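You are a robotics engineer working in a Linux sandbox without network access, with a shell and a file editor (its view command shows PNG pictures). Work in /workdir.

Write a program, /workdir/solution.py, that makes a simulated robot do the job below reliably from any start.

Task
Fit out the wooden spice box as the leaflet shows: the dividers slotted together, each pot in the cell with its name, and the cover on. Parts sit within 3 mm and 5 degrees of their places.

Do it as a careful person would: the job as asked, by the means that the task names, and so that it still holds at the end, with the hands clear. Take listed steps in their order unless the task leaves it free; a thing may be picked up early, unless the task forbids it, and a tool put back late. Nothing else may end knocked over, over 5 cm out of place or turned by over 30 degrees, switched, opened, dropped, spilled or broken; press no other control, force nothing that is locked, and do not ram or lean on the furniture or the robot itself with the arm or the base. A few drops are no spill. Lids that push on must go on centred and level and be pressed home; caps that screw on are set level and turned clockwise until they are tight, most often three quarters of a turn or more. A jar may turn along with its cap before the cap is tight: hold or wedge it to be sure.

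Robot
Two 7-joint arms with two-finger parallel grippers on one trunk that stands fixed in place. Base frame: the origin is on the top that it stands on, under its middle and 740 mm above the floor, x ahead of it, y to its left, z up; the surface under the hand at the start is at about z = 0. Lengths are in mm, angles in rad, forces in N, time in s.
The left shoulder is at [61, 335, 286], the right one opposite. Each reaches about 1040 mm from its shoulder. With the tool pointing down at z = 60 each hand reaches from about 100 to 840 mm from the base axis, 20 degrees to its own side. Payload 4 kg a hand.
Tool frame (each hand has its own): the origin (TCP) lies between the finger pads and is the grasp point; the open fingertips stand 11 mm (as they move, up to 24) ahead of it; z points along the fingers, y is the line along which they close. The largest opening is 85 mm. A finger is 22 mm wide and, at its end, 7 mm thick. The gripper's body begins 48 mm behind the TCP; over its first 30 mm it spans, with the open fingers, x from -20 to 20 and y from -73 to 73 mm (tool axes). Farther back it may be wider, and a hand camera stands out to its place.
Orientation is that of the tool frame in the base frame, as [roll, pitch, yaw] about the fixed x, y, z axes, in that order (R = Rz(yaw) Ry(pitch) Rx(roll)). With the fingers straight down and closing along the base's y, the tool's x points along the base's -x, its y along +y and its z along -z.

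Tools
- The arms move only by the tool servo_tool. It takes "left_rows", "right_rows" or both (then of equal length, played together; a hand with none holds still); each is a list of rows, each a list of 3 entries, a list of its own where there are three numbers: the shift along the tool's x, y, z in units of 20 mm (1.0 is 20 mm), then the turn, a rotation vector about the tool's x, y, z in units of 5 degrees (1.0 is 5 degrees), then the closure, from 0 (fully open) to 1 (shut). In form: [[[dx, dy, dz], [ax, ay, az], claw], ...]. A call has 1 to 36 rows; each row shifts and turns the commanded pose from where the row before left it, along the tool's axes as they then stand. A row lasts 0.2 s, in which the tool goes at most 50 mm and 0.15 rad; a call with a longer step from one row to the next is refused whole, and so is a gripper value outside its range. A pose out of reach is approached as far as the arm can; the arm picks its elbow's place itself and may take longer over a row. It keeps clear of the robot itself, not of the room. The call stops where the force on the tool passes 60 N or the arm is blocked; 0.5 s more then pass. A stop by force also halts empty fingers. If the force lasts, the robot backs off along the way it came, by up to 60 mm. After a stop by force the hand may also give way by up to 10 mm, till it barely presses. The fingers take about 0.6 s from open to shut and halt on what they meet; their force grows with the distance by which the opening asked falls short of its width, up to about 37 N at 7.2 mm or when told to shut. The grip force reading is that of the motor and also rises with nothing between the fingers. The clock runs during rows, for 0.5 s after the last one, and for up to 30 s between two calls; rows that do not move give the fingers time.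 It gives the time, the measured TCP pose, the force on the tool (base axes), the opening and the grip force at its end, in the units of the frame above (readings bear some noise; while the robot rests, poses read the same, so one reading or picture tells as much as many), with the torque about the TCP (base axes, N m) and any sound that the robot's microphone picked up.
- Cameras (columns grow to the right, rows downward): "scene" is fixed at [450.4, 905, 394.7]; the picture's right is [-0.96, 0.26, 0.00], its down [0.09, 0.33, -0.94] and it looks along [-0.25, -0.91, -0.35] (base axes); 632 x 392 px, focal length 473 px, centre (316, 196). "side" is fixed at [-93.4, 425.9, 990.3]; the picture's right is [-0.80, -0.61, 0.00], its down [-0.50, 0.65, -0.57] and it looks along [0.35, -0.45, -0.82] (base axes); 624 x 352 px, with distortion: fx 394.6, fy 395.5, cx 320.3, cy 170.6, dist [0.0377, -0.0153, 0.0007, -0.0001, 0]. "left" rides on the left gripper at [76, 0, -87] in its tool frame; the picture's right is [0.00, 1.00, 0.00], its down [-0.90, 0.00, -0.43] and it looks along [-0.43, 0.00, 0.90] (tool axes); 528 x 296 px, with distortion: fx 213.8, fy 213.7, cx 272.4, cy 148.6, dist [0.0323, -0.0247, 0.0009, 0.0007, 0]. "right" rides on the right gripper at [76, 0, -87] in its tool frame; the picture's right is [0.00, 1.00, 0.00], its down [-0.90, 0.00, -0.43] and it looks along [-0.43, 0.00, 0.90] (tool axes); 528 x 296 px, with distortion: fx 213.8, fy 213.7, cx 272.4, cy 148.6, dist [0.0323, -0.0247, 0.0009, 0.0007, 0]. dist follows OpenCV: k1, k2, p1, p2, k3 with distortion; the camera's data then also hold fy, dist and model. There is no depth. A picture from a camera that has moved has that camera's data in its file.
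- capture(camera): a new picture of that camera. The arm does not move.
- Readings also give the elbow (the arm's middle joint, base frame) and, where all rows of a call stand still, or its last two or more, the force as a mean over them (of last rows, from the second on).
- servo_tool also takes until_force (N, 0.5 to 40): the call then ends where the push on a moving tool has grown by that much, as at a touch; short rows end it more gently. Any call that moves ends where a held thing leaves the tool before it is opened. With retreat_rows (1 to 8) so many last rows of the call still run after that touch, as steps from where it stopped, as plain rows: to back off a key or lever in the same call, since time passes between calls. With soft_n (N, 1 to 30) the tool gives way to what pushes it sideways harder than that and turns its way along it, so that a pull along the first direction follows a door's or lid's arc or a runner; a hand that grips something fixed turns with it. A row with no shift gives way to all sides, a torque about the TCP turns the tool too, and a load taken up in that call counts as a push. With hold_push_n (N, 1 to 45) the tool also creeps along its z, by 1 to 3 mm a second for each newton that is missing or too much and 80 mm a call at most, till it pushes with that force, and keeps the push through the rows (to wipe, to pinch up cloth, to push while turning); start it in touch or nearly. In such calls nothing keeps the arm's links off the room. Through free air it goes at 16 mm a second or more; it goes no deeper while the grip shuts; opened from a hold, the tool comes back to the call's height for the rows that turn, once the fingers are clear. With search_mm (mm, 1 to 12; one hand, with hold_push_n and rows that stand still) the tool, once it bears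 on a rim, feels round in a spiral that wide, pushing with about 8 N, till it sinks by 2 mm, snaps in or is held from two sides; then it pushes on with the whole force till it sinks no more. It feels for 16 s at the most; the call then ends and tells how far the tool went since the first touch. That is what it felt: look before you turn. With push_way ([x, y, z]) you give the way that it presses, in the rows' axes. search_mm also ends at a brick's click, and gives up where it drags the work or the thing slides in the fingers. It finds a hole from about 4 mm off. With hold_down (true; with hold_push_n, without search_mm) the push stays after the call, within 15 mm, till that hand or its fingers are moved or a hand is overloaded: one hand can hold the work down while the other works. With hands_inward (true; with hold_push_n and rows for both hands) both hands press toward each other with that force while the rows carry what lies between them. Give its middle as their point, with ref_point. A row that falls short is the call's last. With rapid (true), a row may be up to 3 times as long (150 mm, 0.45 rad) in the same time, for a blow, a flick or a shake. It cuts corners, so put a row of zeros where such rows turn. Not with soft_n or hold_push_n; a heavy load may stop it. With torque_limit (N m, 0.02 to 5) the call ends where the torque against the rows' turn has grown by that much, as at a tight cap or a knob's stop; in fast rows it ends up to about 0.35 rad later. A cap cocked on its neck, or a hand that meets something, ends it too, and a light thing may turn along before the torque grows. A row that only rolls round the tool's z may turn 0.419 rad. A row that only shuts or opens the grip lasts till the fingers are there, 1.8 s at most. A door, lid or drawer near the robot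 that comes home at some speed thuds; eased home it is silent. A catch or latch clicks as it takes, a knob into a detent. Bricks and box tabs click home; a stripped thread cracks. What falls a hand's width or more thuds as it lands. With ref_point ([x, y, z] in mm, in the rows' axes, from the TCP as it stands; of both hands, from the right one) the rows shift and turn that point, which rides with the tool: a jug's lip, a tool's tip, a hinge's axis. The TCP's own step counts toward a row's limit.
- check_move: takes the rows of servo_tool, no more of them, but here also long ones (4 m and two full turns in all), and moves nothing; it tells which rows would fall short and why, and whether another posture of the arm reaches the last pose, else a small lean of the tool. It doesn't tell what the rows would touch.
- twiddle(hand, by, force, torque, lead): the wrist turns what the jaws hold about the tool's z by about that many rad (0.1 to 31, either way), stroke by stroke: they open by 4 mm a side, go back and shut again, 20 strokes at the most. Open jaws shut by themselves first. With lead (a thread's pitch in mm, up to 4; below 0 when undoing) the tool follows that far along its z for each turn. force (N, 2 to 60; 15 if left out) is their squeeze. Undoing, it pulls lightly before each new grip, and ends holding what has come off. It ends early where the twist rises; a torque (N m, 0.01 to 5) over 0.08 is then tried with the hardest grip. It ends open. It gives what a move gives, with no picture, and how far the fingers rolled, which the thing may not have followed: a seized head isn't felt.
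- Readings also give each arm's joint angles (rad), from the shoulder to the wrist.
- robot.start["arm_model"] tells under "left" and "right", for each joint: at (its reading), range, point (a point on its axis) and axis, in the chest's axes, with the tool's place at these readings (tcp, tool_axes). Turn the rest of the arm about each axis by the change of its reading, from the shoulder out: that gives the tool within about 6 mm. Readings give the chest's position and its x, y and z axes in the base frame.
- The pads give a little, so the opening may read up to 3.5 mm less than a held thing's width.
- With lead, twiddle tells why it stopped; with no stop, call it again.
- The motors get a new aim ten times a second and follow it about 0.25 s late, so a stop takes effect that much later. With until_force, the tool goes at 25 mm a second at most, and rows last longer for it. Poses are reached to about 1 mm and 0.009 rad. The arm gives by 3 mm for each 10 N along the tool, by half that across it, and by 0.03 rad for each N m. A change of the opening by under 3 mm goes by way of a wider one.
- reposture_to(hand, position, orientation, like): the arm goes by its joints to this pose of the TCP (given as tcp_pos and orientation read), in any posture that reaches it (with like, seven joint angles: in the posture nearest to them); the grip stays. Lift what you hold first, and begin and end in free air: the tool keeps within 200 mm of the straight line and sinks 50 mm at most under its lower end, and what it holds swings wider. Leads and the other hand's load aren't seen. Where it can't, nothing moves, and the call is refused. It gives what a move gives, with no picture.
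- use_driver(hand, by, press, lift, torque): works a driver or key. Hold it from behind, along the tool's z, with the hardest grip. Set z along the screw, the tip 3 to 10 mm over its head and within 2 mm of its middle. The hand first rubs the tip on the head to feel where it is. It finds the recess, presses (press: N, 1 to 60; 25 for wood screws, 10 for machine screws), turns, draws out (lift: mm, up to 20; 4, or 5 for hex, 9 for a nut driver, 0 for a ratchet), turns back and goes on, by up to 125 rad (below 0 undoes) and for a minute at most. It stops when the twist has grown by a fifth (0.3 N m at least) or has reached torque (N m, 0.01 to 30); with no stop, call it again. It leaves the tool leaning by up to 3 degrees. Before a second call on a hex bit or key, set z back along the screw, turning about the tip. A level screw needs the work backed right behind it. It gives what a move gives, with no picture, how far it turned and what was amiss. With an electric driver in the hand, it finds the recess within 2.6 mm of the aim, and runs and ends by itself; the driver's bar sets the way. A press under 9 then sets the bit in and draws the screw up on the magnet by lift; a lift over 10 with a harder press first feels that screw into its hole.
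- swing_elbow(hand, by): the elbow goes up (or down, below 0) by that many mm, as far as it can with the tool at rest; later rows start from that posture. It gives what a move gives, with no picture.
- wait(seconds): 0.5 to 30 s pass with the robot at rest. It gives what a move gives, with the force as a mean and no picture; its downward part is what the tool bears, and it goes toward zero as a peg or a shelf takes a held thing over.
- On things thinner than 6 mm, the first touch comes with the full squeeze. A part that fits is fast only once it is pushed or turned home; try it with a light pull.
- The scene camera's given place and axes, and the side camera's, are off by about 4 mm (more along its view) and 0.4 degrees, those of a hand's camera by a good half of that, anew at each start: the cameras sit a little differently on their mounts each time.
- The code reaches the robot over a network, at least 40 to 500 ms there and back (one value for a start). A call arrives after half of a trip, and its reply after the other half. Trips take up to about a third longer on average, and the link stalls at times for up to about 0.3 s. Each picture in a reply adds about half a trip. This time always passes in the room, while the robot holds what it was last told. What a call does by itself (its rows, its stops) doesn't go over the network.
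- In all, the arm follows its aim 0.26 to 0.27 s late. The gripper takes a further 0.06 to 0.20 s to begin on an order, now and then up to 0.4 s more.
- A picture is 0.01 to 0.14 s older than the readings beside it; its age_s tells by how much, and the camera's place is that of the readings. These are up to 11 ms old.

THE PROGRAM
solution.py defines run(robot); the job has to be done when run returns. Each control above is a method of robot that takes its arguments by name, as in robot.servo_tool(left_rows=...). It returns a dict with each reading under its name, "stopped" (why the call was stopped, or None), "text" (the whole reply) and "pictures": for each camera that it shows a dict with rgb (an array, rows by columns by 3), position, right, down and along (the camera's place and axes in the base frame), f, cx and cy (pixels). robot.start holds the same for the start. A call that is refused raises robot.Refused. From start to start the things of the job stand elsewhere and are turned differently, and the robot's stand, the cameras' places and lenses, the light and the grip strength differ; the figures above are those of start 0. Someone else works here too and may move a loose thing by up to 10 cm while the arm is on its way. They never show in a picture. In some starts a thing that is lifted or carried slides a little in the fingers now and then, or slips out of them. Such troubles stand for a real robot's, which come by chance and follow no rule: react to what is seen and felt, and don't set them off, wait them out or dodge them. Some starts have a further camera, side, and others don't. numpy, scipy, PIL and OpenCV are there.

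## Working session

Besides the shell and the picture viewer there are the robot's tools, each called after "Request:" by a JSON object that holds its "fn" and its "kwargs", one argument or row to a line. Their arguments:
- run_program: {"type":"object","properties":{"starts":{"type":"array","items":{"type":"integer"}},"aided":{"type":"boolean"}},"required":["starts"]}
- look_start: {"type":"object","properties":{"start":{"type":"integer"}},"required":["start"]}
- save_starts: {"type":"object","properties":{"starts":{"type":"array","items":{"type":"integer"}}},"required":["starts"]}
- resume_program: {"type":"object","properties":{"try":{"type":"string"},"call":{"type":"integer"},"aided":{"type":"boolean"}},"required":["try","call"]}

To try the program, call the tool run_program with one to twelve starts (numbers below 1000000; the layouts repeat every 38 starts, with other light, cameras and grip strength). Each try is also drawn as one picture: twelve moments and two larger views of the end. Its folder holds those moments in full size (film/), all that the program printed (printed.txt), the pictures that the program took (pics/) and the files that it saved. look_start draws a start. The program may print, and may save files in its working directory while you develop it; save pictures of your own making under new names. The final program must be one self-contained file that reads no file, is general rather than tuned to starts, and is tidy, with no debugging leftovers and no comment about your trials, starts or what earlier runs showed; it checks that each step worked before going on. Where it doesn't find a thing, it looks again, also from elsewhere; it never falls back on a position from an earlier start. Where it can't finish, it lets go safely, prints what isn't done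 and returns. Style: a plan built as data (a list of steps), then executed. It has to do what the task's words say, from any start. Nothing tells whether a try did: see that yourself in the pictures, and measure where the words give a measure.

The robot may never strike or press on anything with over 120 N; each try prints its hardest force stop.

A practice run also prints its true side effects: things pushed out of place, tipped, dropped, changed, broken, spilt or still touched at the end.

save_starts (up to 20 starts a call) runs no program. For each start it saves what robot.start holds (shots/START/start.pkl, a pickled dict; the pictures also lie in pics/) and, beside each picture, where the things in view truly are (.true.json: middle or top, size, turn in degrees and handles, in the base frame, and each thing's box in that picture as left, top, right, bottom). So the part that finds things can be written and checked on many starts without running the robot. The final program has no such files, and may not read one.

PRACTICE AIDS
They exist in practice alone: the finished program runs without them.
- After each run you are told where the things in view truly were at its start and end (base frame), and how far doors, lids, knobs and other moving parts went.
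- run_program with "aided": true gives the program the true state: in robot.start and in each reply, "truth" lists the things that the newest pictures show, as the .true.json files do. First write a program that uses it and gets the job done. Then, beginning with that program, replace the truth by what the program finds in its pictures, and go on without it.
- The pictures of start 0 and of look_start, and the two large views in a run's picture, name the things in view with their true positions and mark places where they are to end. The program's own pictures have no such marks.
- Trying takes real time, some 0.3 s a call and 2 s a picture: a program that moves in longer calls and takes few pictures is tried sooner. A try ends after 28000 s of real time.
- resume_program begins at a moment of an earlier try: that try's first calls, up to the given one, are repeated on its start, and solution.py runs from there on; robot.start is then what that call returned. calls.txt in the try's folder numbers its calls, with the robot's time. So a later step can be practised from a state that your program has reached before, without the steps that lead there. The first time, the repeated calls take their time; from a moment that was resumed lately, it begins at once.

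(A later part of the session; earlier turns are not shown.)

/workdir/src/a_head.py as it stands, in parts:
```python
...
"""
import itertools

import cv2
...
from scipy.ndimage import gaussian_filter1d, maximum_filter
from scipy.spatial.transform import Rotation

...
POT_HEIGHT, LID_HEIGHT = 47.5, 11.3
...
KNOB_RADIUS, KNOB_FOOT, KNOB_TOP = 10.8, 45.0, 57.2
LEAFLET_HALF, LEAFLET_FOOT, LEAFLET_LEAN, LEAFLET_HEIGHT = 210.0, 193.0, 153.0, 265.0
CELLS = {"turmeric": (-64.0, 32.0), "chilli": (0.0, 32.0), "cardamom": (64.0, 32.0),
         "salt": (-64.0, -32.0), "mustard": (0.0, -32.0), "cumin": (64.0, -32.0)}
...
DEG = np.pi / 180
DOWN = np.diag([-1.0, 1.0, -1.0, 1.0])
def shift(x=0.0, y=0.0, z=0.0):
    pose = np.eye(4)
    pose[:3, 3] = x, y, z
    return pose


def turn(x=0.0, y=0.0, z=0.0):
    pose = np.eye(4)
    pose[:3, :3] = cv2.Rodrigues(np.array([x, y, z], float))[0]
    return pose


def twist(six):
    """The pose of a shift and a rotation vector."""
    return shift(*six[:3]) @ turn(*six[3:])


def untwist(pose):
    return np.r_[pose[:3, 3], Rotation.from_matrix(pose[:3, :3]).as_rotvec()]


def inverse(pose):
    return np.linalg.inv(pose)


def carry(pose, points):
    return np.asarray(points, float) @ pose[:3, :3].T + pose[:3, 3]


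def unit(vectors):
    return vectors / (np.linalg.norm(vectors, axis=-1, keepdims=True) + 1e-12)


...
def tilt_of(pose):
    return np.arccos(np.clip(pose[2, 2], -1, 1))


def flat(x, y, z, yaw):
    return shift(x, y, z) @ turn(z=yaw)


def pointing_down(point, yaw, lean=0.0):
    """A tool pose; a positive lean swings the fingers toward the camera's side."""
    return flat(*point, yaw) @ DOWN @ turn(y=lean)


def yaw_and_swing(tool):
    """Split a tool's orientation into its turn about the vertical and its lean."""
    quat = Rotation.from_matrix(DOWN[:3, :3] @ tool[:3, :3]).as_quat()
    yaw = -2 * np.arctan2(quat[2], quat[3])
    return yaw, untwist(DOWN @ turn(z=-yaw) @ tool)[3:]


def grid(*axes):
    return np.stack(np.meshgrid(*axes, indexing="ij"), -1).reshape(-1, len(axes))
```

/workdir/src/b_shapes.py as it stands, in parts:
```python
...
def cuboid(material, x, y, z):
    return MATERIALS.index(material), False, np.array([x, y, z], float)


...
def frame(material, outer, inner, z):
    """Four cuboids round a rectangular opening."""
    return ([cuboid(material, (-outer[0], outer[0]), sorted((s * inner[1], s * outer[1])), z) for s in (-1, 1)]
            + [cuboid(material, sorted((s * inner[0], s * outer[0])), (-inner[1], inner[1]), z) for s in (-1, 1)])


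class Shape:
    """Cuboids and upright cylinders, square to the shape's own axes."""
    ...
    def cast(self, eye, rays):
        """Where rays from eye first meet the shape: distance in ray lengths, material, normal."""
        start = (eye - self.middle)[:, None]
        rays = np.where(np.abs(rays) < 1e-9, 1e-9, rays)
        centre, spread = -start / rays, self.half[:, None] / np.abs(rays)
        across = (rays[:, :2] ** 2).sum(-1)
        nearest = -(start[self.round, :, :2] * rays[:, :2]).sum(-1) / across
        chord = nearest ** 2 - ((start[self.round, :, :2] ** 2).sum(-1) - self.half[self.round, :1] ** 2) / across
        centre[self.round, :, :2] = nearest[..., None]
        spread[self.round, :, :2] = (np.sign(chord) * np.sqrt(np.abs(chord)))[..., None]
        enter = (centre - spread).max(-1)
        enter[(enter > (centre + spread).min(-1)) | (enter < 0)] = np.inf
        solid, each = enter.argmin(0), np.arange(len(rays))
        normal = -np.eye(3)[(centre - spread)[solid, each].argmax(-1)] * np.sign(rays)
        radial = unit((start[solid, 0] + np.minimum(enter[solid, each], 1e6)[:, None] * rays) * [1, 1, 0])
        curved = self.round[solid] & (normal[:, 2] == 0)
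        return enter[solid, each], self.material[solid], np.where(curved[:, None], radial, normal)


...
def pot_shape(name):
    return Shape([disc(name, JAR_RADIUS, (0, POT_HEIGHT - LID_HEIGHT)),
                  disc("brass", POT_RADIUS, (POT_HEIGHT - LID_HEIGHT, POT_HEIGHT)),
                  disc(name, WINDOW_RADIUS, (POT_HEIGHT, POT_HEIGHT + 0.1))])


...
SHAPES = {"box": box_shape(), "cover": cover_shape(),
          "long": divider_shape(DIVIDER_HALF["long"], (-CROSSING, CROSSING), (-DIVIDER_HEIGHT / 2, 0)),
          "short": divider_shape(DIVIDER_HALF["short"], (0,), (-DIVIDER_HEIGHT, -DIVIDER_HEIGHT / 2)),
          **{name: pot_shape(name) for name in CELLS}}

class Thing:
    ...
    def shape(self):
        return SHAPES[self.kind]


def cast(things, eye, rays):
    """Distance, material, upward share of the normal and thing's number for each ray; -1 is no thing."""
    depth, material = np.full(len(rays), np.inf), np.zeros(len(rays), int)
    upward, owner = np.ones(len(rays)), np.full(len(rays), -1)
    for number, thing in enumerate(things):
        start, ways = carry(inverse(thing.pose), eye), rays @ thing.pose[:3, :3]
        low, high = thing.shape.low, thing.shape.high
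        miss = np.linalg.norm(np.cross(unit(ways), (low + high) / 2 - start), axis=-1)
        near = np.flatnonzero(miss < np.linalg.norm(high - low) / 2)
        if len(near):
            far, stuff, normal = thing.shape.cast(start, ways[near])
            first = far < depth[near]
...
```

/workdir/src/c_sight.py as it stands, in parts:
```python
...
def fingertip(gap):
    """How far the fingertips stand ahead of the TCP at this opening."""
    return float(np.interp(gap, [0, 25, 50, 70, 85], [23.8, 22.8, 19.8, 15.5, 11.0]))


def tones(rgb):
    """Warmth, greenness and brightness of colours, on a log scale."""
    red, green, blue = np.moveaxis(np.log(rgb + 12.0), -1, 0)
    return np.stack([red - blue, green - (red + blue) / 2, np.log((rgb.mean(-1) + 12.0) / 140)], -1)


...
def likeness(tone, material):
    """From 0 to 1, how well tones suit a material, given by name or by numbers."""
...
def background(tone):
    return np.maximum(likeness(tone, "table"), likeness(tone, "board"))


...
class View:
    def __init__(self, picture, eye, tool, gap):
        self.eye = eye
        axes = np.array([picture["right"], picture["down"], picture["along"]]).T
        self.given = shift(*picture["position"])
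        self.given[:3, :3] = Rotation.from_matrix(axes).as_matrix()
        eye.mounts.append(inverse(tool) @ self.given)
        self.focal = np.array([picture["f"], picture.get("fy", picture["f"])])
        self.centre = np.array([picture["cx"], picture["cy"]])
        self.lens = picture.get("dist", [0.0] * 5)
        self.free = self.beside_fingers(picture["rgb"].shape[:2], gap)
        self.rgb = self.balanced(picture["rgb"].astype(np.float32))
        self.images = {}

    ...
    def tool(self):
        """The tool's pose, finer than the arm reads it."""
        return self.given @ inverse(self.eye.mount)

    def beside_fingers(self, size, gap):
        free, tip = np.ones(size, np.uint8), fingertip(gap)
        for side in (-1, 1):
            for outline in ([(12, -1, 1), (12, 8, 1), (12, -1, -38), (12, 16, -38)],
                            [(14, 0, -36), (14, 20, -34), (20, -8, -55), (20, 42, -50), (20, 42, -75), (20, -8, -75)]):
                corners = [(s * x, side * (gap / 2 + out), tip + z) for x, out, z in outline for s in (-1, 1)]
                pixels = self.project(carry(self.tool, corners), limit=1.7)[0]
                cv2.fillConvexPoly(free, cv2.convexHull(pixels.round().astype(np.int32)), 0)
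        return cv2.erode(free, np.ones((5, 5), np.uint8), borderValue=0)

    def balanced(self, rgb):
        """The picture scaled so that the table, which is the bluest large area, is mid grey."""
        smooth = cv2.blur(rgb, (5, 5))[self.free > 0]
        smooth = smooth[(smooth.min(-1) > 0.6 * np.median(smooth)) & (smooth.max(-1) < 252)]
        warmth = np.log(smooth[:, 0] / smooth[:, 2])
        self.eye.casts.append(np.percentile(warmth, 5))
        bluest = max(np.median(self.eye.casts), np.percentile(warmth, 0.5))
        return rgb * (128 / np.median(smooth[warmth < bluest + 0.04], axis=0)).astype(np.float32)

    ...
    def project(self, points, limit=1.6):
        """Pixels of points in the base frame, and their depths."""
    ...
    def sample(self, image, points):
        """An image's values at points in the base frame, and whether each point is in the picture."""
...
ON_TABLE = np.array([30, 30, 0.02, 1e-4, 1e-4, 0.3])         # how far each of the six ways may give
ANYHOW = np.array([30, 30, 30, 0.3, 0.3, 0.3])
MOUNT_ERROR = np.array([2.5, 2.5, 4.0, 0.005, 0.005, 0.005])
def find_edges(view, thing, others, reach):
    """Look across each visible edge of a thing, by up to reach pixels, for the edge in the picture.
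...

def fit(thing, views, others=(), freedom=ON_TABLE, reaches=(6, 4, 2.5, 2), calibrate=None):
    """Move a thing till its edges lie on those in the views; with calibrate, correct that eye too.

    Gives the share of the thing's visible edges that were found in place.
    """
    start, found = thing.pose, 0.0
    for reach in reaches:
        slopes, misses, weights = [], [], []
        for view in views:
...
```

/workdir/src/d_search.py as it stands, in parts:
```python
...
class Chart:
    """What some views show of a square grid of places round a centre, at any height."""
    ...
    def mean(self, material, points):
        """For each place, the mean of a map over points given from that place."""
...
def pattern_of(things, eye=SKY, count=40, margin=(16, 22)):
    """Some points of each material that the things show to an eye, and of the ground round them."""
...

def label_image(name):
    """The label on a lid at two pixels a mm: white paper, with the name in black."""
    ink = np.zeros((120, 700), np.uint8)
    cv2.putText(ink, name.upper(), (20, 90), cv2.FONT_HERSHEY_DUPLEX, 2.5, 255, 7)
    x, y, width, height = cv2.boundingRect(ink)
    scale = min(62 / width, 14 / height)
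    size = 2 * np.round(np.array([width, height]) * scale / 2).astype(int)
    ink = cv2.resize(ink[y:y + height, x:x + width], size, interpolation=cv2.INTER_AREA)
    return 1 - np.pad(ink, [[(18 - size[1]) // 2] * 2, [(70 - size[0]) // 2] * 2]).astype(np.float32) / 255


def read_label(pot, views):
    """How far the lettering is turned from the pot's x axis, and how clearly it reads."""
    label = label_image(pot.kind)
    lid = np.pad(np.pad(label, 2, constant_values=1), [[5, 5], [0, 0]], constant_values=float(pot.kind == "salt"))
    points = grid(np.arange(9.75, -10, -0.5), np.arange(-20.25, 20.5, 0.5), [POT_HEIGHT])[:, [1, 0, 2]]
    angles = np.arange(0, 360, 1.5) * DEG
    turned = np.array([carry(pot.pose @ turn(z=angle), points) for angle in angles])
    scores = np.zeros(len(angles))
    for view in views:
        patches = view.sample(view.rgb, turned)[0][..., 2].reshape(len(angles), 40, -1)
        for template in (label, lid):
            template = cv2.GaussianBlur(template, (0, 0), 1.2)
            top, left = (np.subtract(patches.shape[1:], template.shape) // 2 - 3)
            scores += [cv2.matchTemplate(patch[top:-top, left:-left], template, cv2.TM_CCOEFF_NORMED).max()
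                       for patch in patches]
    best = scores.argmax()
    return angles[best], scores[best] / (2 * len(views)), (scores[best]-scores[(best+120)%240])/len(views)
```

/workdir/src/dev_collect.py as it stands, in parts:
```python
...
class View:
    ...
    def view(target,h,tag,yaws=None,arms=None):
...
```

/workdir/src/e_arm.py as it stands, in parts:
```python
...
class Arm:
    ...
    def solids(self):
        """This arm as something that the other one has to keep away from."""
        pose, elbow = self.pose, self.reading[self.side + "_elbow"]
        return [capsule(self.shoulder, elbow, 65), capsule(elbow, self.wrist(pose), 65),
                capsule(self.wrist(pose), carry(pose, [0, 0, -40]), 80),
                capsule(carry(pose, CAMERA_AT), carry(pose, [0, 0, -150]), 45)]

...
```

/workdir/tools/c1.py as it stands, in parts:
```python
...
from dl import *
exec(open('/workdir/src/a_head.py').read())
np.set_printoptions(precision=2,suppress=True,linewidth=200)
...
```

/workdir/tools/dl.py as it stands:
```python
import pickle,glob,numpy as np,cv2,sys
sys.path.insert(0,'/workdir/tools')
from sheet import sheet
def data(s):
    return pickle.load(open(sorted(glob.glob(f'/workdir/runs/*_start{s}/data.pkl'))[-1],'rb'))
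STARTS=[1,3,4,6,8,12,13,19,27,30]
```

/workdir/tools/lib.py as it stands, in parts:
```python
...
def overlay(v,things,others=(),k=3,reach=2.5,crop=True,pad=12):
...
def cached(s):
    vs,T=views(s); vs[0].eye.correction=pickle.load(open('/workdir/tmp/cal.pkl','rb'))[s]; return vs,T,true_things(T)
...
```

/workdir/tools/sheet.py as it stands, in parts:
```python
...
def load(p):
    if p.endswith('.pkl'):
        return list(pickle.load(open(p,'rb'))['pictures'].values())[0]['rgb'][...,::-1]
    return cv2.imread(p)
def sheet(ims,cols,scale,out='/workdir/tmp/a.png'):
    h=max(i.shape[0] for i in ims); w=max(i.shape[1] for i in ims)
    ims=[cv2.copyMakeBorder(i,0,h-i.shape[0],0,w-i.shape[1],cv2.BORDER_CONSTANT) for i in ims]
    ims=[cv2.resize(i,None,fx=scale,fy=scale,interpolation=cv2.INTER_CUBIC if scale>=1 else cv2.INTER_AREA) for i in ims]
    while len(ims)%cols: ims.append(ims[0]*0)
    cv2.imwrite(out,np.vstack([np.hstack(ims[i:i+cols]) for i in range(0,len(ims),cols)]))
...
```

```bash
cd /workdir && python3 - <<'E'
s=open('src/d_search.py').read()
s=s.replace(", (scores[best]-scores[(best+120)%240])/len(views)","")
s=s.replace('''def label_image(name):''','''def name_of(pose, view):
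    """Which spice shows in a pot at this pose."""
    points = dict(pattern_of([Thing("salt", pose)], view.origin, count=200))["salt"]
    local = carry(inverse(pose), points)
    plain = (local[:, 2] < POT_HEIGHT - 1) | (np.hypot(*local[:, :2].T) > 7)
    rgb, seen = view.sample(view.rgb, points[plain])
    tone = tones(rgb[seen])
    return max(CELLS, key=lambda name: likeness(tone, name).sum() * (0.6 if name == "salt" else 1))


def find_pot(view, place, others, name=None):
    """The pot that stands, leans or lies within a finger's width of a place, and how well it fits."""
    chart = Chart([view], place, 64, 2.0)
    near = np.linalg.norm(chart.places - place, axis=-1) < 24
    guesses = []
    for tilt, count in ((0, 1), (20, 8), (90, 16), (180, 1)):
        for way in np.arange(count) * 2 * np.pi / count:
            pose = flat(0, 0, 30, way) @ turn(y=tilt * DEG) @ shift(z=-POT_HEIGHT / 2)
            pattern = pattern_of([Thing("salt", pose)], view.origin - [*place, 0], margin=(3, 7))
            score = near * chart.score([("stuff" if material == "salt" else material, points)
                                        for material, points in pattern])
            guesses.append((score.max(), shift(*chart.places.reshape(-1, 2)[score.argmax()]) @ pose))
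    found = []
    for score, pose in sorted(guesses, key=lambda guess: -guess[0])[:4]:
        pot = Thing(name or name_of(pose, view), pose)
        found.append((fit(pot, [view], others, ANYHOW, (7, 5, 3, 2, 2)), pot, score))
    return max(found, key=lambda entry: entry[0])


def label_image(name):''')
open('src/d_search.py','w').write(s)
E
cat > tools/g7.py <<'E'
from lib import *
import time
rng=np.random.default_rng(0)
for s in STARTS:
    vs,T,th=cached(s); o=[]
    for n in CELLS:
        t=[x for x in th if x.kind==n][0]; V=[v for v in vs if v.tag==n+' pot']
        for v in V:
            t0=time.time(); q,p,sc=find_pot(v,np.array(t.t['centre'][:2])+rng.normal(0,7,2),[x for x in th if x.kind in('box','cover')])
            c=carry(p.pose,[0,0,POT_HEIGHT/2])-t.t['centre']; tl=tilt_of(p.pose)/DEG
            bad=p.kind!=n or np.abs(c).max()>3 or abs(tl-t.t['tilt'])>6 or q<.6 or sc<.5
            if bad or t.t['tilt']: print(s,n,p.kind,'q %.2f sc %.2f'%(q,sc),c,'tilt %.0f/%d'%(tl,t.t['tilt']),'BAD'*int(bad))
print(time.time()-t0)
E
cd tools && python3 g7.py
```

```text
1 turmeric turmeric q 0.88 sc 0.90 [4.57 4.2  1.74] tilt 16/0 BAD
1 turmeric turmeric q 0.94 sc 0.94 [-2.58 -0.73 -7.63] tilt 178/0 BAD
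1 chilli chilli q 0.96 sc 0.80 [ 2.48 -6.79  1.67] tilt 21/0 BAD
1 cardamom cardamom q 0.92 sc 0.85 [-2.32 -6.44  1.57] tilt 21/0 BAD
1 salt salt q 1.00 sc 0.92 [ -3.28   0.94 -25.09] tilt 165/17 BAD
1 salt salt q 0.99 sc 0.86 [ 0.6   0.3  -0.07] tilt 17/17 
1 mustard mustard q 0.92 sc 0.89 [-3.11 -1.39 -1.08] tilt 9/0 BAD
1 cumin cumin q 0.92 sc 0.87 [-7.06 -3.12 -0.5 ] tilt 22/0 BAD
1 cumin cumin q 0.91 sc 0.86 [-0.62 -4.03 -0.86] tilt 13/0 BAD
3 turmeric turmeric q 0.84 sc 0.95 [-0.71 -1.22  4.7 ] tilt 177/0 BAD
3 turmeric turmeric q 0.85 sc 0.89 [-5.78  4.3  -0.67] tilt 17/0 BAD
3 cardamom cardamom q 0.94 sc 0.84 [-3.74 -4.41 -0.9 ] tilt 17/0 BAD
3 mustard mustard q 1.00 sc 0.99 [ -2.25   4.9  -26.11] tilt 179/0 BAD
3 mustard mustard q 0.97 sc 0.92 [6.5  3.3  1.06] tilt 21/0 BAD
3 cumin cumin q 0.93 sc 0.97 [-4.59  0.77 -2.2 ] tilt 11/0 BAD
3 cumin cumin q 0.97 sc 0.94 [-0.18 -2.31 -0.35] tilt 8/0 BAD
4 turmeric turmeric q 0.92 sc 0.95 [-1.07  2.21  5.29] tilt 178/0 BAD
4 chilli chilli q 0.89 sc 0.97 [-1.88 -0.4  -3.2 ] tilt 86/90 BAD
4 chilli chilli q 0.77 sc 0.92 [-2.4  -2.08  3.25] tilt 86/90 BAD
4 cardamom cardamom q 0.82 sc 0.79 [-0.7   1.21 -5.12] tilt 90/90 BAD
4 cardamom cardamom q 0.89 sc 0.95 [-1.4   0.59 -3.18] tilt 89/90 BAD
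4 mustard mustard q 0.93 sc 0.86 [-1.15 -0.94 -3.43] tilt 4/0 BAD
4 mustard mustard q 0.88 sc 0.89 [-1.03  6.91 -0.87] tilt 17/0 BAD
4 cumin cumin q 0.91 sc 0.91 [ 2.61  4.98 -1.75] tilt 13/0 BAD
4 cumin cumin q 0.75 sc 1.01 [ -4.3   -0.03 -23.53] tilt 178/0 BAD
6 turmeric turmeric q 0.88 sc 0.99 [-0.03  0.11  4.97] tilt 178/0 BAD
6 chilli chilli q 0.85 sc 0.82 [ 0.17 -0.3   0.63] tilt 19/20 
6 chilli chilli q 0.89 sc 0.82 [ 0.36 -0.42  1.01] tilt 20/20 
6 cardamom cardamom q 0.85 sc 1.00 [ 0.28 -0.57 -3.09] tilt 92/90 BAD
6 cardamom cardamom q 0.92 sc 1.00 [ 0.85 -0.36 -5.45] tilt 91/90 BAD
6 mustard mustard q 0.75 sc 0.93 [ 0.94 -0.58  1.86] tilt 16/16 
6 mustard mustard q 0.80 sc 0.88 [ 0.29 -0.48  1.02] tilt 16/16 
6 cumin cumin q 0.76 sc 0.94 [ 5.42  0.71 -0.93] tilt 13/0 BAD
8 turmeric turmeric q 0.86 sc 0.93 [-3.3  -6.88 -1.53] tilt 17/0 BAD
8 turmeric turmeric q 0.97 sc 0.97 [ 0.06 -1.87  2.06] tilt 176/0 BAD
8 chilli chilli q 1.00 sc 0.80 [ -5.62  -1.61 -25.95] tilt 178/0 BAD
8 cardamom cardamom q 0.86 sc 0.98 [ -5.75  -1.11 -24.21] tilt 172/0 BAD
8 salt salt q 0.84 sc 0.60 [-3.   -7.64  3.62] tilt 20/0 BAD
8 salt salt q 0.79 sc 1.00 [ -2.86  -3.87 -23.47] tilt 174/0 BAD
8 mustard mustard q 0.92 sc 0.87 [-7.22 -3.04 -0.47] tilt 18/0 BAD
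8 mustard mustard q 0.86 sc 0.91 [-0.54 -3.07  1.68] tilt 5/0 BAD
8 cumin cumin q 0.88 sc 0.85 [ 4.5  -1.6   0.27] tilt 11/0 BAD
12 turmeric turmeric q 0.91 sc 0.94 [ 0.16 -6.17 -0.57] tilt 18/0 BAD
12 chilli chilli q 1.00 sc 0.82 [-6.45  4.21 -0.89] tilt 19/0 BAD
12 chilli chilli q 0.99 sc 0.84 [-5.52 -3.71  0.25] tilt 19/0 BAD
12 cardamom cardamom q 0.97 sc 0.90 [ 0.3  -1.78 -0.44] tilt 8/0 BAD
12 salt salt q 1.00 sc 0.93 [ 8.92  0.   -0.62] tilt 5/19 BAD
12 salt salt q 1.00 sc 0.89 [0.73 1.19 0.38] tilt 19/19 
12 mustard mustard q 0.89 sc 0.96 [ 0.36  1.09 -4.78] tilt 90/90 BAD
12 mustard mustard q 0.82 sc 0.97 [2.22 0.68 1.76] tilt 86/90 
12 cumin cumin q 0.91 sc 0.88 [-2.8   7.38 -1.14] tilt 18/0 BAD
13 turmeric turmeric q 0.41 sc 0.84 [ -7.64   5.55 -11.13] tilt 10/0 BAD
13 salt salt q 0.82 sc 0.81 [ 0.52 -0.72  2.31] tilt 88/90 
13 salt salt q 0.83 sc 1.00 [-0.31  1.3   2.12] tilt 89/90 
13 mustard mustard q 0.99 sc 0.87 [ 3.57 -5.16  2.34] tilt 21/0 BAD
19 turmeric turmeric q 1.00 sc 0.95 [ 0.97 -4.63  7.53] tilt 179/13 BAD
19 turmeric turmeric q 0.96 sc 0.85 [1.56 1.47 0.29] tilt 13/13 
19 chilli chilli q 1.00 sc 0.81 [-0.77 -1.89 -1.14] tilt 8/0 BAD
19 salt salt q 0.99 sc 0.91 [-6.79 -1.69 -1.41] tilt 19/0 BAD
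19 salt salt q 0.88 sc 0.94 [-0.28  0.79 -3.3 ] tilt 2/0 BAD
19 mustard mustard q 0.83 sc 0.81 [-0.95  0.22 -3.74] tilt 5/0 BAD
19 mustard mustard q 0.99 sc 0.87 [-5.37 -1.34 -1.48] tilt 16/0 BAD
27 turmeric turmeric q 0.82 sc 0.87 [-6.32  1.68 -4.95] tilt 15/0 BAD
27 turmeric turmeric q 0.91 sc 0.92 [-1.03  3.71 -0.96] tilt 8/0 BAD
27 chilli chilli q 0.94 sc 0.82 [-0.97  0.31 -4.68] tilt 86/90 BAD
27 chilli chilli q 0.83 sc 0.96 [-3.24  1.79 -6.15] tilt 85/90 BAD
27 cardamom cardamom q 0.94 sc 0.91 [-5.83  5.72 -3.66] tilt 20/0 BAD
27 salt salt q 0.93 sc 0.78 [4.76 7.4  0.78] tilt 23/0 BAD
27 mustard mustard q 0.95 sc 0.84 [-6.59  3.33 -3.56] tilt 17/0 BAD
27 mustard mustard q 0.96 sc 0.88 [ 3.78  8.57 -1.33] tilt 24/0 BAD
30 turmeric turmeric q 1.00 sc 0.84 [-2.52 -0.67  6.18] tilt 174/0 BAD
30 turmeric turmeric q 0.93 sc 0.83 [-0.96  3.29 -0.08] tilt 8/0 BAD
30 chilli chilli q 1.00 sc 0.85 [ -0.67  -6.03 -29.54] tilt 174/18 BAD
30 chilli chilli q 1.00 sc 0.89 [  6.21   0.93 -26.73] tilt 175/18 BAD
30 cardamom cardamom q 0.94 sc 0.94 [0.29 8.41 0.34] tilt 21/0 BAD
30 cardamom cardamom q 0.82 sc 0.98 [ -3.8    1.49 -25.19] tilt 178/0 BAD
30 salt salt q 0.76 sc 0.75 [-8.08 -1.13  0.42] tilt 22/0 BAD
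30 salt salt q 0.90 sc 0.84 [-3.13  7.64 -1.78] tilt 18/0 BAD
30 mustard mustard q 0.80 sc 0.82 [-6.84 -0.98  0.07] tilt 19/0 BAD
30 cumin cumin q 0.99 sc 0.87 [-0.69 -3.19 -1.07] tilt 11/0 BAD
30 cumin cumin q 0.59 sc 0.98 [  2.19  -1.92 -23.87] tilt 177/0 BAD
0.7571680545806885
```

```bash
cd /workdir && python3 - <<'E'
s=open('src/d_search.py').read()
a=s.index('def find_pot('); b=s.index('def label_image')
s=s[:a]+'''def agreement(thing, view, others, centre, radius):
    """How well the colours round a point suit what would show there if the thing stood as it is."""
    points = carry(view.camera, carry(inverse(view.camera), centre) + grid(*[np.arange(-radius, radius, 1.5)] * 2, [0]))
    material = cast([thing, *others], view.origin, points - view.origin)[1]
    rgb, seen = view.sample(view.rgb, points)
    tone, material = tones(rgb[seen]), material[seen]
    ground = background(tone)
    suits = np.where(material == 0, ground, 0.5 * (1 - ground) + 0.5 * likeness(tone, material))
    return suits.sum() * 1.5 ** 2


def find_pot(view, place, others, name=None):
    """The pot that stands, leans or lies within a finger's width of a place, and how well it fits."""
    chart = Chart([view], place, 64, 2.0)
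    near = np.linalg.norm(chart.places - place, axis=-1) < 24
    guesses = []
    for tilt, count in ((0, 1), (20, 8), (90, 16), (180, 1)):
        for way in np.arange(count) * 2 * np.pi / count:
            pose = flat(0, 0, 30, way) @ turn(y=tilt * DEG) @ shift(z=-POT_HEIGHT / 2)
            pattern = pattern_of([Thing("salt", pose)], view.origin - [*place, 0], margin=(3, 7))
            score = near * chart.score([("stuff" if material == "salt" else material, points)
                                        for material, points in pattern])
            guesses.append((score.max(), shift(*chart.places.reshape(-1, 2)[score.argmax()]) @ pose))
    found = []
    for score, pose in guesses[:1] + sorted(guesses[1:], key=lambda guess: -guess[0])[:4]:
        pot = Thing(name or name_of(pose, view), pose)
        share = fit(pot, [view], others, ANYHOW, (7, 5, 3, 2, 2))
        found.append((agreement(pot, view, others, [*place, 30], 55) + 200 * share, share, pot, score))
    return max(found, key=lambda entry: entry[0])[1:]


'''+s[b:]
open('src/d_search.py','w').write(s)
E
cat > tools/g7.py <<'E'
from lib import *
import time
rng=np.random.default_rng(0); N=0; ims=[]
for s in STARTS:
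    vs,T,th=cached(s); o=[]
    for n in CELLS:
        t=[x for x in th if x.kind==n][0]; c0=np.array(t.t['centre']); V=[]
        for v in vs:
            d=v.origin-c0; ob=np.degrees(np.arctan2(np.hypot(*d[:2]),d[2]))
            if v.side=='right' and 18<ob<45 and np.linalg.norm(d)<320 and v.sample(v.free,c0+grid([-30,30],[-30,30],[-20,25]))[1].all(): V.append((v,ob))
        for v,ob in V[:2]:
            N+=1; t0=time.time(); q,p,sc=find_pot(v,c0[:2]+rng.normal(0,7,2),[x for x in th if x.kind in('box','cover')])
            c=carry(p.pose,[0,0,POT_HEIGHT/2])-c0; tl=tilt_of(p.pose)/DEG
            bad=p.kind!=n or np.abs(c).max()>6 or abs(tl-t.t['tilt'])>6 or q<.5 or sc<.5
            if bad or t.t['tilt']: print(s,n,p.kind,'ob %d q %.2f sc %.2f'%(ob,q,sc),c,'tilt %.0f/%d'%(tl,t.t['tilt']),'BAD'*int(bad))
            if bad: ims.append(overlay(v,[p],k=4,pad=15))
print(N,time.time()-t0); sheet(ims[:20],5,.8)
E
cd tools && python3 g7.py
```

```text
1 salt salt ob 22 q 0.98 sc 0.86 [ 0.64  0.08 -0.95] tilt 17/17 
4 chilli chilli ob 22 q 0.90 sc 0.95 [ 0.2  -0.   -3.62] tilt 89/90 
4 cardamom cardamom ob 44 q 0.75 sc 0.90 [-4.2   0.37  1.88] tilt 87/90 
4 mustard salt ob 23 q 0.57 sc 0.84 [ 1.03 -2.09  2.5 ] tilt 4/0 BAD
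6 chilli chilli ob 35 q 0.63 sc 0.75 [-1.37 -0.24 -1.48] tilt 20/20 
6 chilli chilli ob 30 q 0.79 sc 0.79 [-1.   -0.5  -0.93] tilt 20/20 
6 mustard mustard ob 28 q 0.79 sc 0.90 [-0.02 -0.61  0.39] tilt 15/16 
8 mustard cumin ob 40 q 0.76 sc 0.86 [-0.7  -1.25 -0.74] tilt 2/0 BAD
12 mustard mustard ob 30 q 0.68 sc 0.88 [ 0.4   1.45 -1.98] tilt 91/90 
12 mustard mustard ob 35 q 0.89 sc 0.96 [ 2.26 -2.72 -7.3 ] tilt 90/90 BAD
13 turmeric turmeric ob 29 q 0.39 sc 0.82 [ -8.3    5.13 -11.97] tilt 14/0 BAD
19 turmeric turmeric ob 29 q 0.96 sc 0.87 [1.52 1.49 0.26] tilt 13/13 
19 turmeric turmeric ob 43 q 0.94 sc 0.83 [ 0.41 -0.26 -2.05] tilt 12/13 
27 chilli chilli ob 30 q 0.83 sc 0.87 [-3.39  1.89 -6.32] tilt 85/90 BAD
27 chilli chilli ob 40 q 0.83 sc 0.97 [-1.53  0.67 -2.35] tilt 89/90 
27 mustard salt ob 30 q 0.76 sc 0.81 [-0.73  1.28 -2.16] tilt 1/0 BAD
30 chilli chilli ob 34 q 0.87 sc 0.80 [-0.54  0.7  -0.77] tilt 17/18 
72 0.994553804397583
```

View /workdir/tmp/a.png

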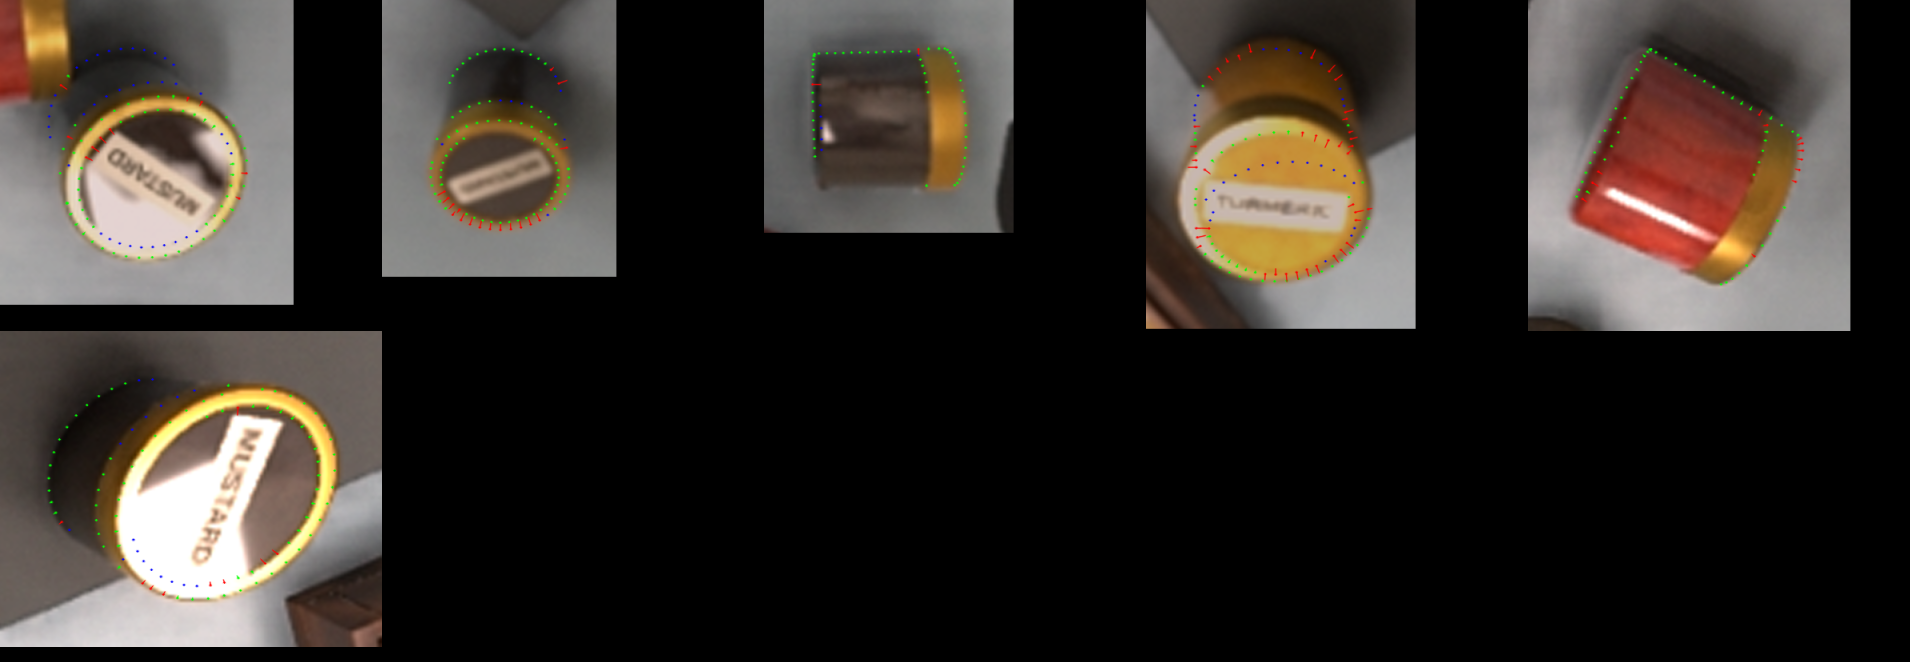

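```bash
cd /workdir && python3 - <<'E'
import pickle,numpy as np
s=pickle.load(open('shots/0/start.pkl','rb'))
for k in('left','right'): print(np.round(s['arm_model'][k]['range'],2).tolist())
print([k for k in s])
E
python3 - <<'E'
s=open('/workdir/src/b_shapes.py').read()
s=s.replace('''        radial = unit((start[solid, 0] + np.minimum(enter[solid, each], 1e6)[:, None] * rays) * [1, 1, 0])
        curved = self.round[solid] & (normal[:, 2] == 0)
        return enter[solid, each], self.material[solid], np.where(curved[:, None], radial, normal)
''','''        normal[self.round[solid], :2] = 0
        return enter[solid, each], self.material[solid], normal

    def distance(self, points):
        """How far points lie from the shape; far ones are measured from the cuboid round it."""
        def beyond(over):
            return np.linalg.norm(np.maximum(over, 0), axis=-1) + np.minimum(over.max(-1), 0)
        rough = beyond(np.maximum(self.low - points, points - self.high))
        offset = points[rough < 70][:, None] - self.middle
        over = np.abs(offset) - self.half
        over[:, self.round, 0] = np.linalg.norm(offset[:, self.round, :2], axis=-1) - self.half[self.round, 0]
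        over[:, self.round, 1] = -np.inf
        rough[rough < 70] = beyond(over).min(-1)
        return rough
''')
s=s.replace('distance in ray lengths, material, normal."""','distance in ray lengths, material, flat faces\' normal."""')
s=s.replace('''          **{name: pot_shape(name) for name in CELLS}}''','''          "leaflet": Shape([cuboid("paper", (-LEAFLET_HALF, LEAFLET_HALF), (0, 2), (0, LEAFLET_SLOPE))]),
          **{name: pot_shape(name) for name in CELLS}}''')
s=s.replace('''        return SHAPES[self.kind]
''','''        return SHAPES[self.kind]

    @property
    def middle(self):
        return carry(self.pose, (self.shape.low + self.shape.high) / 2)

    @property
    def corners(self):
        """The eight corners round each of its solids."""
        return carry(self.pose, self.shape.middle[:, None] + self.shape.half[:, None] * grid(*[(-1, 1)] * 3))

    def distance(self, points):
        return self.shape.distance(carry(inverse(self.pose), points))
''')
open('/workdir/src/b_shapes.py','w').write(s)

s=open('/workdir/src/a_head.py').read()
s=s.replace('LEAFLET_HALF, LEAFLET_FOOT, LEAFLET_LEAN, LEAFLET_HEIGHT = 210.0, 193.0, 153.0, 265.0','LEAFLET_HALF, LEAFLET_SLOPE, LEAFLET_LEAN = 210.0, 306.0, np.radians(30)')
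s=s.replace('import itertools\n','import copy\nimport itertools\nfrom collections import namedtuple\n').replace('from scipy.spatial','from scipy.optimize import linear_sum_assignment\nfrom scipy.spatial')
s=s.replace('''    quat = Rotation.from_matrix(DOWN[:3, :3] @ tool[:3, :3]).as_quat()
    yaw = -2 * np.arctan2(quat[2], quat[3])
    return yaw, untwist(DOWN @ turn(z=-yaw) @ tool)[3:]''','''    yaw = heading(tool)
    return yaw, untwist(DOWN @ turn(z=-yaw) @ tool)[3:]''')
s=s.replace('''def yaw_and_swing(tool):''','''def heading(tool):
    """The turn about the vertical of one or more tool poses, which may lean."""
    return np.arctan2(-tool[..., 1, 0] - tool[..., 0, 1], tool[..., 1, 1] - tool[..., 0, 0])


def yaw_and_swing(tool):''')
open('/workdir/src/a_head.py','w').write(s)

s=open('/workdir/src/c_sight.py').read()
a=s.index('    def beside_fingers'); b=s.index('    def balanced')
s=s[:a]+'''    def hide(self, solids):
        """Leave out the pixels behind some convex solids, each given by its corners."""
        clear = np.ones_like(self.free)
        for corners in solids:
            pixels, depth = self.project(corners, limit=1.7)
            if depth.max() > 20:
                cv2.fillConvexPoly(clear, cv2.convexHull(pixels.clip(-2e4, 2e4).round().astype(np.int32)), 0)
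        self.free = self.free & cv2.erode(clear, np.ones((5, 5), np.uint8), borderValue=0)

    def without(self, things):
        view = copy.copy(self)
        view.hide([corners for thing in things for corners in thing.corners])
        return view

'''+s[b:]
s=s.replace('''        self.free = self.beside_fingers(picture["rgb"].shape[:2], gap)
''','''        self.free = np.ones(picture["rgb"].shape[:2], np.uint8)
        self.hide([carry(self.tool, corners) for corners in finger_outlines(gap)])
''')
s=s.replace('''def tones(rgb):''','''def finger_outlines(gap):
    """Corners round the fingers and their links, in the tool frame."""
    parts = ([(12, -1, 1), (12, 8, 1), (12, -1, -38), (12, 16, -38)],
             [(14, 0, -36), (14, 20, -34), (20, -8, -55), (20, 42, -50), (20, 42, -75), (20, -8, -75)])
    return [[(face * x, side * (gap / 2 + out), fingertip(gap) + z) for x, out, z in part for face in (-1, 1)]
            for part in parts for side in (-1, 1)]


def tones(rgb):''')
a=s.index('def fit(thing')
s=s[:a]+'''def fit(thing, views, others=(), freedom=ON_TABLE, reaches=(6, 4, 2.5, 2), axes=None, calibrate=None):
    """Move a thing till its edges lie on those in the views; with calibrate, correct that eye too.

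    The freedom counts along axes, by default the base frame's in the thing's middle. Gives the
    share of the thing's visible edges that were found in place.
    """
    start = axes = shift(*thing.middle) if axes is None else axes
    offset, found = inverse(axes) @ thing.pose, 0.0
    for reach in reaches:
        slopes, misses, weights = [], [], []
        for view in views:
            points, across, miss, weight = find_edges(view, thing, others, reach)
            slope = [np.c_[across @ pose[:3, :3], np.cross(points - pose[:3, 3], across) @ pose[:3, :3]]
                     for pose in (axes, view.camera)]
            slopes.append(np.c_[slope[0], -slope[1] * (view.eye is calibrate)])
            misses.append(miss)
            weights.append(weight)
        slope, miss, weight = np.vstack(slopes), np.concatenate(misses), np.concatenate(weights)
        if len(miss) < 12:
            return 0.0
        drift = np.r_[untwist(inverse(start) @ axes), untwist(calibrate.correction if calibrate else np.eye(4))]
        stiffness, step = 1 / np.r_[freedom, MOUNT_ERROR] ** 2, np.zeros(12)
        for width in reach * np.array([0.8, 0.5, 0.35, 0.25, 0.25]):
            trust = weight / (1 + ((miss - slope @ step) / width) ** 2) ** 2
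            step = np.linalg.solve((slope.T * trust) @ slope + np.diag(stiffness),
                                   (slope.T * trust) @ miss - stiffness * drift)
        axes = axes @ twist(step[:6])
        thing.pose = axes @ offset
        if calibrate:
            calibrate.correction = calibrate.correction @ twist(step[6:])
        found = np.mean((np.abs(miss - slope @ step) < 1) & (weight > 0.06))
    return found


'''
open('/workdir/src/c_sight.py','w').write(s)
E
cd tools; python3 -c "
from lib import *
for y in (.3,2,-2.5):
    P=pointing_down((0,0,0),y,.7); print(y,heading(P),yaw_and_swing(P), heading(flat(0,0,0,y)@DOWN@turn(.4,.5,0)))"
```

```text
[[-3.05, 3.05], [-2.2, 2.2], [-3.05, 3.05], [0.03, 2.53], [-3.05, 3.05], [-2.04, 2.04], [-3.05, 3.05]]
[[-3.05, 3.05], [-2.2, 2.2], [-3.05, 3.05], [0.03, 2.53], [-3.05, 3.05], [-2.04, 2.04], [-3.05, 3.05]]
['stopped', 'text', 'clock', 'left_tcp_pos', 'left_orientation', 'left_ft_force', 'left_wrist_torque', 'left_finger_gap', 'left_grasp_force', 'left_joint angles', 'left_elbow', 'right_tcp_pos', 'right_orientation', 'right_ft_force', 'right_wrist_torque', 'right_finger_gap', 'right_grasp_force', 'right_joint angles', 'right_elbow', 'chest position', 'chest axes', 'pictures', 'arm_model']
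0.3 0.3 (np.float64(0.3), array([-0. ,  0.7, -0. ])) 0.29999999999999993
2 2.0 (np.float64(2.0), array([-0. ,  0.7,  0. ])) 2.0
-2.5 -2.5 (np.float64(-2.5), array([-0. ,  0.7, -0. ])) -2.5
```

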